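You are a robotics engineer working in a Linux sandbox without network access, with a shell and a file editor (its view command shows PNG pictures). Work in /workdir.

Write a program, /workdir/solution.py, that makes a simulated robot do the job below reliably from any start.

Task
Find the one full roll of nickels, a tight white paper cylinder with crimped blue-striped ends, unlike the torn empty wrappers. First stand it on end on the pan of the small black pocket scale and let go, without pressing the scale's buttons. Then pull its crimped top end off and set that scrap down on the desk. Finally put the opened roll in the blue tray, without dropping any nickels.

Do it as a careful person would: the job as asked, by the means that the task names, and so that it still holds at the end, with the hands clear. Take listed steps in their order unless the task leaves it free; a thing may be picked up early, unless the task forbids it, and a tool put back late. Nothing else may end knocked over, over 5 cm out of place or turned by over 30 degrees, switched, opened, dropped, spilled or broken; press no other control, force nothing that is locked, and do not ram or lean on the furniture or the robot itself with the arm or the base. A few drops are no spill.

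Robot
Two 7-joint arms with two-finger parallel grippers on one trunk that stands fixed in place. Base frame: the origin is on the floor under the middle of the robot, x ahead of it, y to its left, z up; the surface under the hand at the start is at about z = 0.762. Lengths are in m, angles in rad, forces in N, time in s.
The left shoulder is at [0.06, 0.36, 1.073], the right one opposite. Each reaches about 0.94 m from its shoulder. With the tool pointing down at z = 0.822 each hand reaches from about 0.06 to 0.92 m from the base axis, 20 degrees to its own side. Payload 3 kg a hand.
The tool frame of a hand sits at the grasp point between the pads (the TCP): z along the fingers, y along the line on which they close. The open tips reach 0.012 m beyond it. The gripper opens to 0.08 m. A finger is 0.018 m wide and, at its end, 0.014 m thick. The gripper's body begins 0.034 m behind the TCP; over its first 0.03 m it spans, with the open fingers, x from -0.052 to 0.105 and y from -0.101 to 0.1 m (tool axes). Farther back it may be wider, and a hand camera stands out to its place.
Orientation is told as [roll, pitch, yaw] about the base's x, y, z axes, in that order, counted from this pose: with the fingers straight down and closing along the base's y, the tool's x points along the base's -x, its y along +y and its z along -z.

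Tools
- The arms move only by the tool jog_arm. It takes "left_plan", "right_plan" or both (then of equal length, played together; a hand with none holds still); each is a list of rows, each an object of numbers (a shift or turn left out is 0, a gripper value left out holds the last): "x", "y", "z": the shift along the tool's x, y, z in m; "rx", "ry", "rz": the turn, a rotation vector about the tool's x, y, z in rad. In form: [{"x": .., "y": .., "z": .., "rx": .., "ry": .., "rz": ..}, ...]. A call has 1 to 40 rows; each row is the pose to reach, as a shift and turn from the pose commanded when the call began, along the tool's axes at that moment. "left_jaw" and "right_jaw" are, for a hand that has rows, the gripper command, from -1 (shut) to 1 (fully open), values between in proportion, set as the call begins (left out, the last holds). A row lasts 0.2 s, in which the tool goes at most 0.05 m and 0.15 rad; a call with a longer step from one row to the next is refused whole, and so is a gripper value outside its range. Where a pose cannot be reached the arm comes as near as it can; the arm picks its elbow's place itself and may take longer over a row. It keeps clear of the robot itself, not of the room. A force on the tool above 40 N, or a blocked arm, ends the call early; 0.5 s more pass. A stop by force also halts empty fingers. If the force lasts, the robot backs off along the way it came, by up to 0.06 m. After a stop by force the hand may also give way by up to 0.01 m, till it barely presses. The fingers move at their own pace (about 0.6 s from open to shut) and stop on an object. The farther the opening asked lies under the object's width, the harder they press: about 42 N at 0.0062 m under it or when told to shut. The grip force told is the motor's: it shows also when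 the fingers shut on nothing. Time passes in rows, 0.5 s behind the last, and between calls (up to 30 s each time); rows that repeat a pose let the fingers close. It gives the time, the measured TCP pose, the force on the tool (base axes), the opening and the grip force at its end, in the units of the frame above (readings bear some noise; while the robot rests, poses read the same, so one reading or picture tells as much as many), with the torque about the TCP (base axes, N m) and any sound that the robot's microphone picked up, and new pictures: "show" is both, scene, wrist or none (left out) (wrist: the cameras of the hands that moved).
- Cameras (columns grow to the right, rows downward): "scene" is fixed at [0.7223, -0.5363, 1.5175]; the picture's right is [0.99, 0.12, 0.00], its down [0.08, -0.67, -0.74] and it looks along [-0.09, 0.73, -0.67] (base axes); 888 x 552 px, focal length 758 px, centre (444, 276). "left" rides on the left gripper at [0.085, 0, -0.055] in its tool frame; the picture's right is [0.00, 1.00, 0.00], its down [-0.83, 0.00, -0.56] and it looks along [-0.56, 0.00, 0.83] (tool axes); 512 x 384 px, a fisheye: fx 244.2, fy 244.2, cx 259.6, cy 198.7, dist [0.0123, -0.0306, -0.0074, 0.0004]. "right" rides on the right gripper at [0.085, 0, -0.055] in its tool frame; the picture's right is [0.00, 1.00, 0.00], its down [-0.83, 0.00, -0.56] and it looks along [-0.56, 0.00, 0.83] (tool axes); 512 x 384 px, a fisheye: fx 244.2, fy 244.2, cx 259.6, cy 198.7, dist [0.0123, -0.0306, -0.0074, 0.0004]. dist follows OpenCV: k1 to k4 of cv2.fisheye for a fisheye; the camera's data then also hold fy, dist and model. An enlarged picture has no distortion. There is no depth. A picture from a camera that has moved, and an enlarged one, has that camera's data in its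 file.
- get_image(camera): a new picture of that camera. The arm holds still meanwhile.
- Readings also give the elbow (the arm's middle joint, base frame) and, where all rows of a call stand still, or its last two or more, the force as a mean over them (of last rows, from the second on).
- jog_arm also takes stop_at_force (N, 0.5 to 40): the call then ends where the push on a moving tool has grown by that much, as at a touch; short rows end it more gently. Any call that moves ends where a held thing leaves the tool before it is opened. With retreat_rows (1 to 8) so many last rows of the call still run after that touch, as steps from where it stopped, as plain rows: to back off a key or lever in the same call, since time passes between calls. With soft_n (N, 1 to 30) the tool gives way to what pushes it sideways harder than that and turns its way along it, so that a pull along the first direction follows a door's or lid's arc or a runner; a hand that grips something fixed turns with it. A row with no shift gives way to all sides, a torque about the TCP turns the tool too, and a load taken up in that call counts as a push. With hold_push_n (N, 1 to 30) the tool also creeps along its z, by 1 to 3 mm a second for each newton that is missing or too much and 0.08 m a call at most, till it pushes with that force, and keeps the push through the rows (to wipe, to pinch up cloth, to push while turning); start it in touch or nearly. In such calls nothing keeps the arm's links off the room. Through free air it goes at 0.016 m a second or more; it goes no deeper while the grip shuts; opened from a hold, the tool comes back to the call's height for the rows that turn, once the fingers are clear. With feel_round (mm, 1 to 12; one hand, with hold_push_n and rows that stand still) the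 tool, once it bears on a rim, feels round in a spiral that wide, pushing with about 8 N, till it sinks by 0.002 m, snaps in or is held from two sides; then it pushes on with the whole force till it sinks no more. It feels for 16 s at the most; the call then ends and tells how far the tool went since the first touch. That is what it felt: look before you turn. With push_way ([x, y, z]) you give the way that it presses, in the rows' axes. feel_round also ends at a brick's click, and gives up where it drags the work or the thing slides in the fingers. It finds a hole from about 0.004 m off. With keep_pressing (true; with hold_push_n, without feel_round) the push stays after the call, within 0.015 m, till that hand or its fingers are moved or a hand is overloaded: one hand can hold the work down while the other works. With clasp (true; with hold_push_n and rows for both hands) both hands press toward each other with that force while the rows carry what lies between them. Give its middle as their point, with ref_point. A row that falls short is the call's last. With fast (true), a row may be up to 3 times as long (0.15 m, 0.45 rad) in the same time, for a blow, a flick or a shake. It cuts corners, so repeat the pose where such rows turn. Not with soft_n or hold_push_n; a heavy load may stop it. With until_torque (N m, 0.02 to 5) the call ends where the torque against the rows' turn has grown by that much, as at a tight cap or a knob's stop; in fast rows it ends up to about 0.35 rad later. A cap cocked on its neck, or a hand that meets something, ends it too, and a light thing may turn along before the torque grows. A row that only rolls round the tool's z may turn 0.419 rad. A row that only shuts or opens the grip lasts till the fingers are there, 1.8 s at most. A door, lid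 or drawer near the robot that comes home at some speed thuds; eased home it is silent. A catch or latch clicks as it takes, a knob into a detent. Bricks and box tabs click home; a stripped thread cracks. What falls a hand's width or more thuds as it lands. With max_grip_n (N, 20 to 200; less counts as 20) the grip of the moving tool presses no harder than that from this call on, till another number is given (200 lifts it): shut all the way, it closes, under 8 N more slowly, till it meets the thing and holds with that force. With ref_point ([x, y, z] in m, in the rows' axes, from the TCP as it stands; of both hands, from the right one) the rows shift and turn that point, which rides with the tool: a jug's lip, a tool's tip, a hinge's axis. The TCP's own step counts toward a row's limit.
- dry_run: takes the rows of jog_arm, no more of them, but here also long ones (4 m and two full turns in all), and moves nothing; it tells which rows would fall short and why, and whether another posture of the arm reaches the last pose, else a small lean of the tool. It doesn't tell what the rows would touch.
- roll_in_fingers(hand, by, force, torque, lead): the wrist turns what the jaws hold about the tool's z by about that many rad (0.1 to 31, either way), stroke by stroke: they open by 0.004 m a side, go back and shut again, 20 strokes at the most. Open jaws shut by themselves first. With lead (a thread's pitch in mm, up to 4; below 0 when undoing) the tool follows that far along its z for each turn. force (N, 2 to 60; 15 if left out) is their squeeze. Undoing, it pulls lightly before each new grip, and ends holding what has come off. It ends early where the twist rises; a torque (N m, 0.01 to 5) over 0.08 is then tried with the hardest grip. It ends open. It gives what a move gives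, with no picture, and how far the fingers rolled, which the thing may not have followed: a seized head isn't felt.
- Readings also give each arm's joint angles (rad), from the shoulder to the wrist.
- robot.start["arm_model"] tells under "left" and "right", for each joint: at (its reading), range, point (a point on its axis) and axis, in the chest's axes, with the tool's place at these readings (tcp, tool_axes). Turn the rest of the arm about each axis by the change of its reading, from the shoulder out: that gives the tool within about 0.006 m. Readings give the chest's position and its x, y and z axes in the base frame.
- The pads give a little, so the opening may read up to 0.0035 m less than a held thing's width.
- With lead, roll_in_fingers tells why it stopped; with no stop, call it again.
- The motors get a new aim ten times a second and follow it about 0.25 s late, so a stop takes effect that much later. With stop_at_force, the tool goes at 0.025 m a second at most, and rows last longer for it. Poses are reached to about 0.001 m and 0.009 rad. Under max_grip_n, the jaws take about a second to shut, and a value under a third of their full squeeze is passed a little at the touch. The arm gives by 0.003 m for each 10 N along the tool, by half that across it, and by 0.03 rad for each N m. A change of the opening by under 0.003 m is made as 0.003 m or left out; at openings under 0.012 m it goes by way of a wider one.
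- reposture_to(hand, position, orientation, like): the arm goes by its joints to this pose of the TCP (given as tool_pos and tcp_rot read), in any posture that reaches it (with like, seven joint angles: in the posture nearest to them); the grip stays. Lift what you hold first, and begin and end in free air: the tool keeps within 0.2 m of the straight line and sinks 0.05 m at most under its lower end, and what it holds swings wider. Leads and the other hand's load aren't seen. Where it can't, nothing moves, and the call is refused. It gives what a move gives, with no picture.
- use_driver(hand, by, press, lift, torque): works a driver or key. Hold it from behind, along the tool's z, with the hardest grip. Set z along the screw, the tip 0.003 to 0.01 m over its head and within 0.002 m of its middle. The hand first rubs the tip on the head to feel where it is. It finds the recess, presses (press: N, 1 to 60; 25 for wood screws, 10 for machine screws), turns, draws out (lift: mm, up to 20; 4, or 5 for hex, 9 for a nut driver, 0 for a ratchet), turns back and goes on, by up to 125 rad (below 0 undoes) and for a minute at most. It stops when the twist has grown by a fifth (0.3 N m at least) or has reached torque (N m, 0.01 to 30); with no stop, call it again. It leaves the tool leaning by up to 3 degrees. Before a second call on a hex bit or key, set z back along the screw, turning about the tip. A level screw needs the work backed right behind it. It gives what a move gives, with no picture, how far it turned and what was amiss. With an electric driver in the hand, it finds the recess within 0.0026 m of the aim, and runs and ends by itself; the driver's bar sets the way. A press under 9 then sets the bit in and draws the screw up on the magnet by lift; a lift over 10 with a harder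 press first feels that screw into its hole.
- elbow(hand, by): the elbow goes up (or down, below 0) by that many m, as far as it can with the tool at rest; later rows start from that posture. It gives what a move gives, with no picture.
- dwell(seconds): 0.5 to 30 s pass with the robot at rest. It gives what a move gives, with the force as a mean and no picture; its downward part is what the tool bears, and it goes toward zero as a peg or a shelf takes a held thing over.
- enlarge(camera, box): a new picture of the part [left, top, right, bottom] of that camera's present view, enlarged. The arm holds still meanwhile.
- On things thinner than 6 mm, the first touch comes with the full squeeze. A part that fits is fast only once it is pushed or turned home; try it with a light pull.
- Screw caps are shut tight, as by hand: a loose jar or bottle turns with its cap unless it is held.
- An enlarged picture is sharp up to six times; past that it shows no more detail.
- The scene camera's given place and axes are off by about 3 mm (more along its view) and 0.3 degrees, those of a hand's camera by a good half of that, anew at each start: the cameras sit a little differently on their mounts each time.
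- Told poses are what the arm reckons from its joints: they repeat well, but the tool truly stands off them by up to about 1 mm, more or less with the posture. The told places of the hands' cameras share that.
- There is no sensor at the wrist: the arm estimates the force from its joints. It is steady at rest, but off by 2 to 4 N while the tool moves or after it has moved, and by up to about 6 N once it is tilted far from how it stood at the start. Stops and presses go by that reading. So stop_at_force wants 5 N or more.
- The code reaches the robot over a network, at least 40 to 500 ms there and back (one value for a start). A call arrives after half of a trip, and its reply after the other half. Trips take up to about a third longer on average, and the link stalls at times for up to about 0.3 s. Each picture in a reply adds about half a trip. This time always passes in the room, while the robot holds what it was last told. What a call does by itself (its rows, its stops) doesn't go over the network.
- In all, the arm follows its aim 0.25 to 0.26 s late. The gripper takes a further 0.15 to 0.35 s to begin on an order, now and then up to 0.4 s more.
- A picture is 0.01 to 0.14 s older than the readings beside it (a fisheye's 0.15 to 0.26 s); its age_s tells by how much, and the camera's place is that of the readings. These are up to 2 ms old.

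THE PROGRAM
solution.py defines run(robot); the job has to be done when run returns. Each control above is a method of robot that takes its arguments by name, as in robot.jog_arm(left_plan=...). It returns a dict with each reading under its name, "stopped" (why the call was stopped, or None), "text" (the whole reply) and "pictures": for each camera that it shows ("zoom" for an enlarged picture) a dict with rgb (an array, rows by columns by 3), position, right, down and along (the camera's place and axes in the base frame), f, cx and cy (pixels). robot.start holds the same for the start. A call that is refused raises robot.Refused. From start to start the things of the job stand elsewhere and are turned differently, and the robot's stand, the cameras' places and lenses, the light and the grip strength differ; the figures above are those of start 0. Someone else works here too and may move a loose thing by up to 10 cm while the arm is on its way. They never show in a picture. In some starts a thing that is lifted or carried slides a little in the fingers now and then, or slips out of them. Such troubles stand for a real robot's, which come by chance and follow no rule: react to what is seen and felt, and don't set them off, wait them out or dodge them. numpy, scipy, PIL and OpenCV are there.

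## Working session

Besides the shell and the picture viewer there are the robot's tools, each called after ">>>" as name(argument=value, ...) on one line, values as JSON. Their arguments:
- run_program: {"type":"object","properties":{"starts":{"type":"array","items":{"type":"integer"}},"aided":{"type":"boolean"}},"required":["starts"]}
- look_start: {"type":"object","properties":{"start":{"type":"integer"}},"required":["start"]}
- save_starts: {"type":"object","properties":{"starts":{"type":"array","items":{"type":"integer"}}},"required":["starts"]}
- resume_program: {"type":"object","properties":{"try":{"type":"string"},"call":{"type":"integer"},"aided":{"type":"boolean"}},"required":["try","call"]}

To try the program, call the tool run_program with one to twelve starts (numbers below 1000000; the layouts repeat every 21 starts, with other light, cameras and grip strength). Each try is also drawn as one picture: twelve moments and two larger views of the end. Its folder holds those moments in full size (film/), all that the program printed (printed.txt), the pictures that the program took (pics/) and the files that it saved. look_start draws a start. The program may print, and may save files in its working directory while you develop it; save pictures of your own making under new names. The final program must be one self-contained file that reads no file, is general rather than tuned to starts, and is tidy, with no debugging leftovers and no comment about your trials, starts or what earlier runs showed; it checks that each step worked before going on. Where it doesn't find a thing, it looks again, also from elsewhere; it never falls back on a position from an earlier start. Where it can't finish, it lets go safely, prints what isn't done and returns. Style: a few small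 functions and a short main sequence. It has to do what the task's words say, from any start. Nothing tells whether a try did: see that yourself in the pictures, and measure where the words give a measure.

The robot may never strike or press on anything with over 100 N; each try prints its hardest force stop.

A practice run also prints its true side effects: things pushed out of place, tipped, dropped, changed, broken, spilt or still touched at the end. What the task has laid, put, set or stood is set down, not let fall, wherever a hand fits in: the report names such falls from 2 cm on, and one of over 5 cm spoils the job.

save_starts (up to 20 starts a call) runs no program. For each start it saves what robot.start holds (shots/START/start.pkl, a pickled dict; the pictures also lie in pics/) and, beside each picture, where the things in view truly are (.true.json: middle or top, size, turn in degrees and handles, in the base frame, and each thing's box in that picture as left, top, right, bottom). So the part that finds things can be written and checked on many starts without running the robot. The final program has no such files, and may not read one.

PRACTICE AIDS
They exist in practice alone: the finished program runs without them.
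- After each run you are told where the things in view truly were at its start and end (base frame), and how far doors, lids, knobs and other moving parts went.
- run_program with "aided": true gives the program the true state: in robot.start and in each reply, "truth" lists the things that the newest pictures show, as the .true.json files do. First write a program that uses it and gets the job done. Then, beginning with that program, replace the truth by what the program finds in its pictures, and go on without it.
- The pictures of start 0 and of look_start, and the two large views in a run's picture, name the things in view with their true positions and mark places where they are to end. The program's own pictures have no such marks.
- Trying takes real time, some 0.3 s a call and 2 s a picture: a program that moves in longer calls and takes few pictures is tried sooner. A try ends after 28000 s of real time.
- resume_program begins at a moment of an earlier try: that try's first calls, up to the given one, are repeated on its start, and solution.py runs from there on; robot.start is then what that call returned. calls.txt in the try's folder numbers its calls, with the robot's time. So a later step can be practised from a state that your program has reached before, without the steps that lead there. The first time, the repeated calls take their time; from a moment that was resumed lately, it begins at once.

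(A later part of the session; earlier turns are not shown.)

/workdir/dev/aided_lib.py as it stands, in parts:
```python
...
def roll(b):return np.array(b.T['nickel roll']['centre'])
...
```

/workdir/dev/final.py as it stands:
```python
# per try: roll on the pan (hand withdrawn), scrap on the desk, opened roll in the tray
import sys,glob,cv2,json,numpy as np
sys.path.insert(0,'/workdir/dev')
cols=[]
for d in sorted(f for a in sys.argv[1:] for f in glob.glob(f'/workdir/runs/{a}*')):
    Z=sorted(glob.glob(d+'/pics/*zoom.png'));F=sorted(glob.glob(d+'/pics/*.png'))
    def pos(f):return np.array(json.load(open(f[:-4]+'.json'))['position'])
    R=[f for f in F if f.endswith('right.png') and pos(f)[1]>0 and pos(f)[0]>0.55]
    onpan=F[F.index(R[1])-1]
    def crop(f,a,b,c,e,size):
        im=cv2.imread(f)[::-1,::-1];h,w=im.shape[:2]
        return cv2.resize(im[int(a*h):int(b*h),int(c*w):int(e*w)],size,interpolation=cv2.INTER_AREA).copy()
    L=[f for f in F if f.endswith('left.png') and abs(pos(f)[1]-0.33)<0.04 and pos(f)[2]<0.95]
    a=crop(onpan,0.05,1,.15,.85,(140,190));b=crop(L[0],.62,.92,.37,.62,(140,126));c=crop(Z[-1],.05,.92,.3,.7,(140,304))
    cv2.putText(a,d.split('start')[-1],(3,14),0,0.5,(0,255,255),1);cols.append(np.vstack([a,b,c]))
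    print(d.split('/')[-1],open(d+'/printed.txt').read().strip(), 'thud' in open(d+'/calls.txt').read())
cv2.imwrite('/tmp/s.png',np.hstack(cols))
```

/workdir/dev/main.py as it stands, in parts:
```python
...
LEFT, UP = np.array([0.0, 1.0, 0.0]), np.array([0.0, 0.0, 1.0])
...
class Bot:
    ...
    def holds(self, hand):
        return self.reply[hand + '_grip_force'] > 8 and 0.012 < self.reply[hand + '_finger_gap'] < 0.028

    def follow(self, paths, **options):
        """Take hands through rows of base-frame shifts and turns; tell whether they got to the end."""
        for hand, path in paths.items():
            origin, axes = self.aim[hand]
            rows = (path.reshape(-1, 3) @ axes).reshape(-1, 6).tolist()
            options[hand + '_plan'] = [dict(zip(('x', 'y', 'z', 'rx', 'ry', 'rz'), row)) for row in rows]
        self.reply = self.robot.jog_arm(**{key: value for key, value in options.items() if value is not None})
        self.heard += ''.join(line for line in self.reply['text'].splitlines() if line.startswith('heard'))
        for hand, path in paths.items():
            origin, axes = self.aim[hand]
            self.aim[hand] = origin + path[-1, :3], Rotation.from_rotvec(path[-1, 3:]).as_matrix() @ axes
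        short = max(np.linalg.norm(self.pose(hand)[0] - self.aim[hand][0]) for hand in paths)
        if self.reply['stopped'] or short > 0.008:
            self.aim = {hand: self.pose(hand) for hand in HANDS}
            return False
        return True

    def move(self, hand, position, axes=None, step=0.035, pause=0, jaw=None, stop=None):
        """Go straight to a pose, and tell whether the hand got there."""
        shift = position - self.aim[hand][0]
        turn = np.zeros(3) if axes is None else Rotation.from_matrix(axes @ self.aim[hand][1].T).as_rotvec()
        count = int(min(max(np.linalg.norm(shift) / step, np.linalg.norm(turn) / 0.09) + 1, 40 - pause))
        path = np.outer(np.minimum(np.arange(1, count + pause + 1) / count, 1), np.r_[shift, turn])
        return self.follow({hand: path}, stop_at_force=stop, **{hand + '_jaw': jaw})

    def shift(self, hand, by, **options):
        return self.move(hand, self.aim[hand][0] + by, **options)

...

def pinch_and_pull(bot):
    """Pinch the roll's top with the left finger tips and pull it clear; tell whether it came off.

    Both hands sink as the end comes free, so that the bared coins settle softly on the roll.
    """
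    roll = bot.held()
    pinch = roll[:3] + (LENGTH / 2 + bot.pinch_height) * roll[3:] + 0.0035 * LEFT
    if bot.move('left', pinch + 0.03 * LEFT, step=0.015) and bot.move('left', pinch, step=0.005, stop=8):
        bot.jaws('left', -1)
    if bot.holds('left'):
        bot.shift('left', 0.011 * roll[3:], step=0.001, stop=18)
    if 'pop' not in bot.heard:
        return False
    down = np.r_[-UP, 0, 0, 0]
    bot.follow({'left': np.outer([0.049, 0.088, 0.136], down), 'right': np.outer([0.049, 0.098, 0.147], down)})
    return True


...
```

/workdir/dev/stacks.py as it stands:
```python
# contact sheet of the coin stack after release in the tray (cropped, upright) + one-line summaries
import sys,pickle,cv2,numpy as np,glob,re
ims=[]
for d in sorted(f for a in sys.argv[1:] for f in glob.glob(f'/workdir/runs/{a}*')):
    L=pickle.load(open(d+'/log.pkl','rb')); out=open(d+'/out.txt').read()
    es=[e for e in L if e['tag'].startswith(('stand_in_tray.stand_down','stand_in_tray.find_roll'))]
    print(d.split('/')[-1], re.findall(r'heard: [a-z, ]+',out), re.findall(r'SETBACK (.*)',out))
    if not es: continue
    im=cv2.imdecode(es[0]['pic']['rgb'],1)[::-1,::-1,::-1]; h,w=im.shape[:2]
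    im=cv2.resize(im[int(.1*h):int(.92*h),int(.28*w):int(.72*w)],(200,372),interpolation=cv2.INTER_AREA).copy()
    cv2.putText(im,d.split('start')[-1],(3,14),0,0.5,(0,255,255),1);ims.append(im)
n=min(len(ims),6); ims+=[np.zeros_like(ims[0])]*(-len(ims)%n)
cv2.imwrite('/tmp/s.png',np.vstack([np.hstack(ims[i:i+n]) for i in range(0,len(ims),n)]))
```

>>> resume_program(try="032_start271118", call=47)

```text
start 271118: the program ran to its end; ended at 66 s after 3 calls; force stops 0; side effects: roll is still touched; roll/cap is still touched; picture: runs/033_start271118/film.png
truly, at the start (base frame, m): nickel roll middle [0.873, -0.006, 0.803], turned -90.0 degrees; scale pan top [0.75, 0.22, 0.78], turned -90.0 degrees; coin tray middle [0.561, -0.055, 0.776], turned -91.0 degrees; focus ring middle [0.788, 0.39, 0.896], turned to 0.0 degrees (shut 0.0, open 180.0); coin microscope middle [0.8, 0.39, 0.896], turned -90.0 degrees; nickel middle [0.648, -0.201, 0.763], turned -90.0 degrees; nickel middle [0.651, -0.26, 0.763], turned -80.0 degrees; nickel middle [0.651, -0.137, 0.763], turned -10.0 degrees; scale power button middle [0.678, 0.248, 0.775], slid to -0.0 (shut 0.0, open 0.002); nickel middle [0.649, -0.112, 0.763], turned -5.0 degrees; nickel middle [0.648, -0.086, 0.763], turned -12.0 degrees; microscope power button middle [0.742, 0.335, 0.777], slid to -0.0 (shut 0.0, open 0.002); nickel middle [0.65, -0.327, 0.763], turned -100.0 degrees; scale tare button middle [0.678, 0.192, 0.775], slid to -0.0 (shut 0.0, open 0.002); nickel middle [0.646, -0.06, 0.763], turned -20.0 degrees; scale pan middle [0.75, 0.22, 0.779], slid to 0.0 (shut 0.0, open 0.003)
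truly, at the end (base frame, m): nickel roll middle [0.556, -0.057, 1.019], turned -28.0 degrees; scale pan top [0.75, 0.22, 0.78], turned -90.0 degrees; coin tray middle [0.561, -0.055, 0.776], turned -91.0 degrees; crimped wrapper end middle [0.555, -0.057, 1.065], turned -28.0 degrees; nickel middle [0.646, -0.06, 0.763], turned -20.0 degrees; nickel middle [0.644, -0.036, 0.763], turned -15.0 degrees; nickel middle [0.648, -0.086, 0.763], turned -12.0 degrees; nickel middle [0.649, -0.112, 0.763], turned -5.0 degrees; nickel middle [0.651, -0.137, 0.763], turned -10.0 degrees; nickel middle [0.648, -0.201, 0.763], turned -90.0 degrees; nickel middle [0.651, -0.26, 0.763], turned -80.0 degrees; large loupe lens middle [0.734, -0.237, 0.771], turned to -145.0 degrees (shut 0.0, open -170.0); folding loupe middle [0.72, -0.269, 0.771], turned -90.0 degrees; small loupe lens middle [0.713, -0.278, 0.771], turned to -0.0 degrees (shut 0.0, open -170.0); scale tare button middle [0.678, 0.192, 0.775], slid to -0.0 (shut 0.0, open 0.002); nickel middle [0.65, -0.327, 0.763], turned -100.0 degrees
truly, parts that move: focus ring turns from 0 (shut) to 180 (open) degrees: 0 at the start, 0 to 0 on the way, 0 at the end; scale power button slides from 0 (shut) to 2 (open) mm: -0 at the start, -0 to -0 on the way, -0 at the end; microscope power button slides from 0 (shut) to 2 (open) mm: -0 at the start, -0 to -0 on the way, -0 at the end; scale tare button slides from 0 (shut) to 2 (open) mm: -0 at the start, -0 to -0 on the way, -0 at the end; scale pan slides from 0 (shut) to 3 (open) mm: 0 at the start, 0 to 3 on the way, 0 at the end; small loupe lens turns from 0 (shut) to -170 (open) degrees: -0 at the start, -0 to -0 on the way, -0 at the end; coin case lid turns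 from 0 (shut) to 105 (open) degrees: -0 at the start, -0 to -0 on the way, -0 at the end; large loupe lens turns from 0 (shut) to -170 (open) degrees: -145 at the start, -145 to -145 on the way, -145 at the end
{'time': 64.4, 'left_tool_pos': [0.5554, -0.0565, 1.0703], 'left_wrist_force': [3.1, -3.0, -4.8], 'left_finger_gap': 0.0222, 'left_grip_force': 23.5, 'right_wrist_force': [0.9, 3.7, 2.7], 'stopped': None}
[]
[] [0.3, -1.7, 1.9] [3.3, 2.6, -3.2]
```

```bash
cd /workdir && cat > solution.py <<'E'
import numpy as np
def run(robot):
    r = robot.start; z0 = r['left_tool_pos'][2]; f0 = r['left_wrist_force'][2] - r['right_wrist_force'][2]
    c, s = np.cos(np.radians(43)), np.sin(np.radians(43))
    for k in range(1, 15):
        r = robot.jog_arm(left_plan=[{'x': -c * 0.001, 'z': -s * 0.001}])
        print(k, round(1000 * (r['left_tool_pos'][2] - z0), 1), round((f0 - r['left_wrist_force'][2] + r['right_wrist_force'][2]) / 2, 1), r['left_finger_gap'], [l for l in r['text'].splitlines() if 'heard' in l])
E
```

```text
(no output)
```

>>> resume_program(try="032_start271118", call=46)

```text
start 271118: the program ran to its end; ended at 75 s after 14 calls; force stops 0; side effects: roll is still touched; roll/cap is still touched; picture: runs/034_start271118/film.png
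truly, at the start (base frame, m): nickel roll middle [0.873, -0.006, 0.803], turned -90.0 degrees; scale pan top [0.75, 0.22, 0.78], turned -90.0 degrees; coin tray middle [0.561, -0.055, 0.776], turned -91.0 degrees; focus ring middle [0.788, 0.39, 0.896], turned to 0.0 degrees (shut 0.0, open 180.0); coin microscope middle [0.8, 0.39, 0.896], turned -90.0 degrees; nickel middle [0.648, -0.201, 0.763], turned -90.0 degrees; nickel middle [0.651, -0.26, 0.763], turned -80.0 degrees; nickel middle [0.651, -0.137, 0.763], turned -10.0 degrees; scale power button middle [0.678, 0.248, 0.775], slid to -0.0 (shut 0.0, open 0.002); nickel middle [0.649, -0.112, 0.763], turned -5.0 degrees; nickel middle [0.648, -0.086, 0.763], turned -12.0 degrees; microscope power button middle [0.742, 0.335, 0.777], slid to -0.0 (shut 0.0, open 0.002); nickel middle [0.65, -0.327, 0.763], turned -100.0 degrees; scale tare button middle [0.678, 0.192, 0.775], slid to -0.0 (shut 0.0, open 0.002); nickel middle [0.646, -0.06, 0.763], turned -20.0 degrees; scale pan middle [0.75, 0.22, 0.779], slid to 0.0 (shut 0.0, open 0.003)
truly, at the end (base frame, m): nickel roll middle [0.556, -0.057, 1.019], turned -28.0 degrees; scale pan top [0.75, 0.22, 0.78], turned -90.0 degrees; coin tray middle [0.561, -0.055, 0.776], turned -91.0 degrees; crimped wrapper end middle [0.555, -0.056, 1.067], turned -28.0 degrees; nickel middle [0.646, -0.06, 0.763], turned -20.0 degrees; nickel middle [0.644, -0.036, 0.763], turned -15.0 degrees; nickel middle [0.648, -0.086, 0.763], turned -12.0 degrees; nickel middle [0.649, -0.112, 0.763], turned -5.0 degrees; nickel middle [0.651, -0.137, 0.763], turned -10.0 degrees; nickel middle [0.648, -0.201, 0.763], turned -90.0 degrees; nickel middle [0.651, -0.26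, 0.763], turned -80.0 degrees; large loupe lens middle [0.734, -0.237, 0.771], turned to -145.0 degrees (shut 0.0, open -170.0); folding loupe middle [0.72, -0.269, 0.771], turned -90.0 degrees; small loupe lens middle [0.713, -0.278, 0.771], turned to -0.0 degrees (shut 0.0, open -170.0); scale tare button middle [0.678, 0.192, 0.775], slid to -0.0 (shut 0.0, open 0.002); nickel middle [0.65, -0.327, 0.763], turned -100.0 degrees
truly, parts that move: focus ring turns from 0 (shut) to 180 (open) degrees: 0 at the start, 0 to 0 on the way, 0 at the end; scale power button slides from 0 (shut) to 2 (open) mm: -0 at the start, -0 to -0 on the way, -0 at the end; microscope power button slides from 0 (shut) to 2 (open) mm: -0 at the start, -0 to -0 on the way, -0 at the end; scale tare button slides from 0 (shut) to 2 (open) mm: -0 at the start, -0 to -0 on the way, -0 at the end; scale pan slides from 0 (shut) to 3 (open) mm: 0 at the start, 0 to 3 on the way, 0 at the end; small loupe lens turns from 0 (shut) to -170 (open) degrees: -0 at the start, -0 to -0 on the way, -0 at the end; coin case lid turns from 0 (shut) to 105 (open) degrees: -0 at the start, -0 to -0 on the way, -0 at the end; large loupe lens turns from 0 (shut) to -170 (open) degrees: -145 at the start, -145 to -145 on the way, -145 at the end
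1 0.5 1.5 0.0222 []
2 1.2 2.5 0.0222 []
3 1.6 3.7 0.0222 []
4 2.4 6.6 0.0222 []
5 2.8 6.8 0.0222 []
6 2.9 6.8 0.0222 []
7 3.7 7.6 0.0222 []
8 5.1 8.5 0.0222 []
9 5.0 8.7 0.0222 []
10 6.3 8.6 0.0222 []
11 10.6 -0.8 0.0222 ['heard: pop']
12 10.3 0.3 0.0222 []
13 13.1 -0.1 0.0222 []
14 14.1 -0.2 0.0222 []
```

```bash
cd /workdir && python3 - <<'E'
s=open('dev/main.py').read()
def rep(a,b):
    global s
    assert s.count(a)==1,a
    s=s.replace(a,b)
rep('''    def follow(self, paths, **options):''','''    def tension(self):
        return (self.reply['right_wrist_force'][2] - self.reply['left_wrist_force'][2]) / 2

    def follow(self, paths, **options):''')
rep('''def pinch_and_pull(bot):''','''def draw_loose(bot, pinch, axis):
    """Draw the pinched end up until it is heard or felt to come loose; return how far, or None."""
    slack = bot.tension()
    for rise in (0.011, 0.0125, 0.014):
        drawn = bot.holds('left') and bot.move('left', pinch + rise * axis, step=0.001, stop=18) and bot.holds('left')
        if 'pop' in bot.heard or (drawn and bot.tension() < slack + 4):
            return rise
        if not drawn:
            break
    return None


def pinch_and_pull(bot):''')
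rep('''    if bot.holds('left'):
        bot.shift('left', 0.011 * roll[3:], step=0.001, stop=18)
    if 'pop' not in bot.heard:
        return False
    down = np.r_[-UP, 0, 0, 0]
    bot.follow({'left': np.outer([0.049, 0.088, 0.136], down), 'right': np.outer([0.049, 0.098, 0.147], down)})
    return True
''','''    rise = draw_loose(bot, pinch, roll[3:])
    if rise is None:
        return False
    sink, parted, down = np.array([0.049, 0.088, 0.136]), np.array([0.011, 0.021, 0.022]), np.r_[-UP, 0, 0, 0]
    bot.follow({'left': np.outer(sink, down), 'right': np.outer(sink + parted - rise, down)})
    return True
''')
open('dev/main.py','w').write(s)
E
cat dev/main.py dev/tail.py > solution.py; sed -i 's/^    a=crop(onpan/    L=L or Z[-1:]\n    a=crop(onpan/' dev/final.py; python3 dev/final.py 032 | tr '\n' ';'; cp /tmp/s.png /tmp/f032.png
```

```text
032_start216373 Done. False;032_start223989 Done. False;032_start270260 Done. False;032_start271118 Not done: pull end off, set scrap down, stand in tray - the top of the roll cannot be made out False;032_start330246 Done. False;032_start338557 Done. False;032_start440158 Done. False;032_start44448 Done. False;032_start49322 Done. False;032_start654209 Done. False;
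```

>>> run_program(starts=[271118])

```text
start 271118: the program ran to its end; ended at 104 s after 70 calls; force stops 0; side effects: none; picture: runs/035_start271118/film.png
truly, at the start (base frame, m): nickel roll middle [0.873, -0.006, 0.803], turned -90.0 degrees; scale pan top [0.75, 0.22, 0.78], turned -90.0 degrees; coin tray middle [0.561, -0.055, 0.776], turned -91.0 degrees; focus ring middle [0.788, 0.39, 0.896], turned to 0.0 degrees (shut 0.0, open 180.0); coin microscope middle [0.8, 0.39, 0.896], turned -90.0 degrees; nickel middle [0.648, -0.201, 0.763], turned -90.0 degrees; nickel middle [0.651, -0.26, 0.763], turned -80.0 degrees; nickel middle [0.651, -0.137, 0.763], turned -10.0 degrees; scale power button middle [0.678, 0.248, 0.775], slid to -0.0 (shut 0.0, open 0.002); nickel middle [0.649, -0.112, 0.763], turned -5.0 degrees; nickel middle [0.648, -0.086, 0.763], turned -12.0 degrees; microscope power button middle [0.742, 0.335, 0.777], slid to -0.0 (shut 0.0, open 0.002); nickel middle [0.65, -0.327, 0.763], turned -100.0 degrees; scale tare button middle [0.678, 0.192, 0.775], slid to -0.0 (shut 0.0, open 0.002); nickel middle [0.646, -0.06, 0.763], turned -20.0 degrees; scale pan middle [0.75, 0.22, 0.779], slid to 0.0 (shut 0.0, open 0.003)
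truly, at the end (base frame, m): nickel roll middle [0.556, -0.044, 0.806], turned -29.0 degrees; scale pan top [0.75, 0.22, 0.78], turned -90.0 degrees; coin tray middle [0.561, -0.055, 0.776], turned -91.0 degrees; nickel middle [0.648, -0.086, 0.763], turned -12.0 degrees; nickel middle [0.649, -0.112, 0.763], turned -5.0 degrees; nickel middle [0.646, -0.06, 0.763], turned -20.0 degrees; nickel middle [0.651, -0.137, 0.763], turned -10.0 degrees; nickel middle [0.644, -0.036, 0.763], turned -15.0 degrees; nickel middle [0.648, -0.201, 0.763], turned -90.0 degrees; crimped wrapper end middle [0.499, 0.207, 0.767], turned -29.0 degrees; nickel middle [0.651, -0.26, 0.763], turned -80.0 degrees; scale tare button middle [0.678, 0.192, 0.775], slid to -0.0 (shut 0.0, open 0.002); large loupe lens middle [0.734, -0.237, 0.771], turned to -145.0 degrees (shut 0.0, open -170.0); folding loupe middle [0.72, -0.269, 0.771], turned -90.0 degrees; small loupe lens middle [0.713, -0.278, 0.771], turned to -0.0 degrees (shut 0.0, open -170.0); scale power button middle [0.678, 0.248, 0.775], slid to -0.0 (shut 0.0, open 0.002)
truly, parts that move: focus ring turns from 0 (shut) to 180 (open) degrees: 0 at the start, 0 to 0 on the way, 0 at the end; scale power button slides from 0 (shut) to 2 (open) mm: -0 at the start, -0 to -0 on the way, -0 at the end; microscope power button slides from 0 (shut) to 2 (open) mm: -0 at the start, -0 to -0 on the way, -0 at the end; scale tare button slides from 0 (shut) to 2 (open) mm: -0 at the start, -0 to -0 on the way, -0 at the end; scale pan slides from 0 (shut) to 3 (open) mm: 0 at the start, 0 to 2.8 on the way, 0 at the end; small loupe lens turns from 0 (shut) to -170 (open) degrees: -0 at the start, -0 to -0 on the way, -0 at the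 end; coin case lid turns from 0 (shut) to 105 (open) degrees: -0 at the start, -0 to -0 on the way, -0 at the end; large loupe lens turns from 0 (shut) to -170 (open) degrees: -145 at the start, -145 to -145 on the way, -145 at the end
Done.
```

```bash
cd /workdir && grep -h "pinch_and_pull\|SETBACK" runs/035*/out.txt | cut -c1-180; python3 dev/stacks.py 035
```

```text
44 58.3 pull_end_off.pinch_and_pull left [0.5565, -0.0271, 1.0627] gap 0.048 0.0 F [-0.2, -0.3, -1.1] [2.7, 2.5, -0.9]  
45 60.5 pull_end_off.pinch_and_pull left [0.5566, -0.0573, 1.063] gap 0.048 0.0 F [0.5, -1.5, -0.9] [2.0, 2.7, 0.4]  
46 62.8 pull_end_off.pinch_and_pull.jaws left [0.557, -0.0574, 1.063] gap 0.0222 23.7 F [2.2, -1.7, -0.5] [-0.5, 2.8, -1.3]  
47 65.6 pull_end_off.pinch_and_pull.draw_loose left [0.5573, -0.0581, 1.0724] gap 0.0222 23.9 F [2.1, -1.0, -2.2] [2.2, 1.3, 2.5]  
48 67.0 pull_end_off.pinch_and_pull left [0.5569, -0.0575, 0.9379] gap 0.0222 23.9 F [0.7, -1.5, -0.9] [2.9, 1.5, 0.0]  ['heard: pop']
035_start271118 ['heard: pop'] []
```

View /tmp/f032.png

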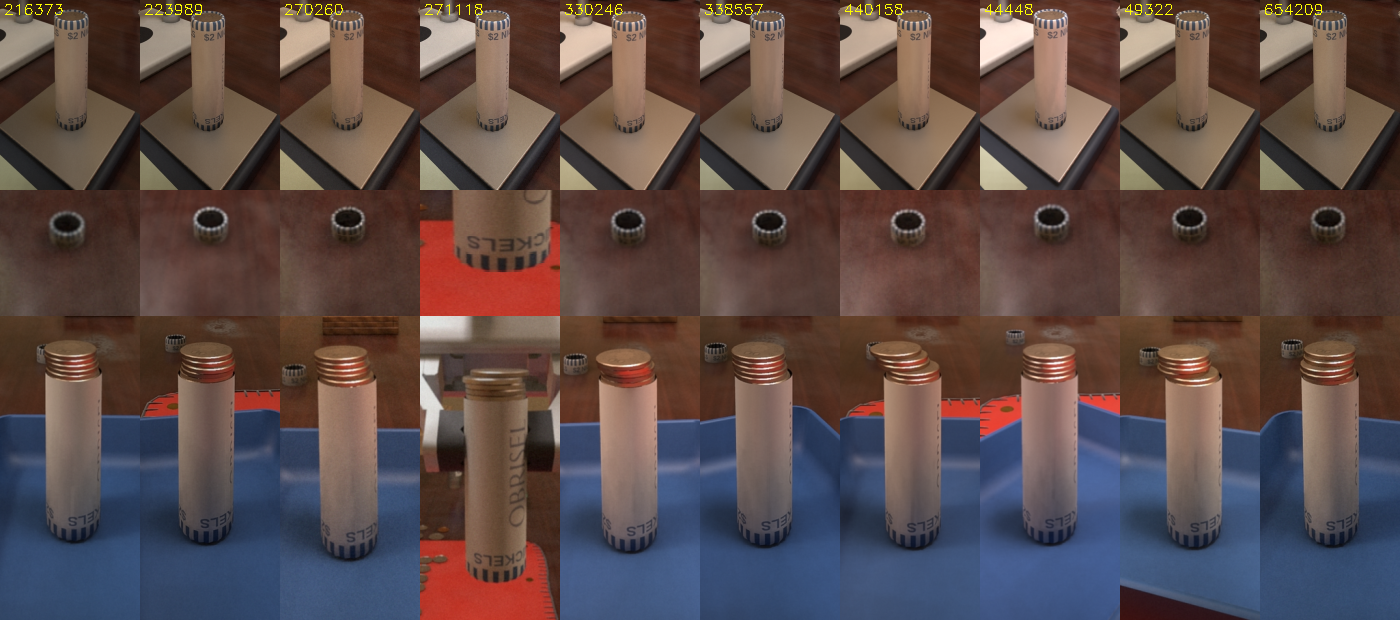

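View /tmp/s.png

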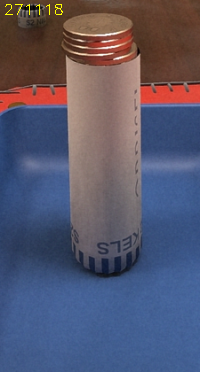

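```bash
cd /workdir && cp dev/main.py solution.py && cp dev/main.py dev/main_v5.py && python3 -c "
import random;random.seed(77);L=list(range(21));random.shuffle(L);print([21*random.randrange(2000,47000)+l for l in L])"; awk 'length>120' solution.py | wc -l
```

```text
[740188, 576749, 293678, 498223, 484441, 203438, 161989, 800289, 400314, 776876, 688374, 324102, 352484, 305819, 140914, 153408, 317433, 812833, 644307, 861304, 783455]
0
```

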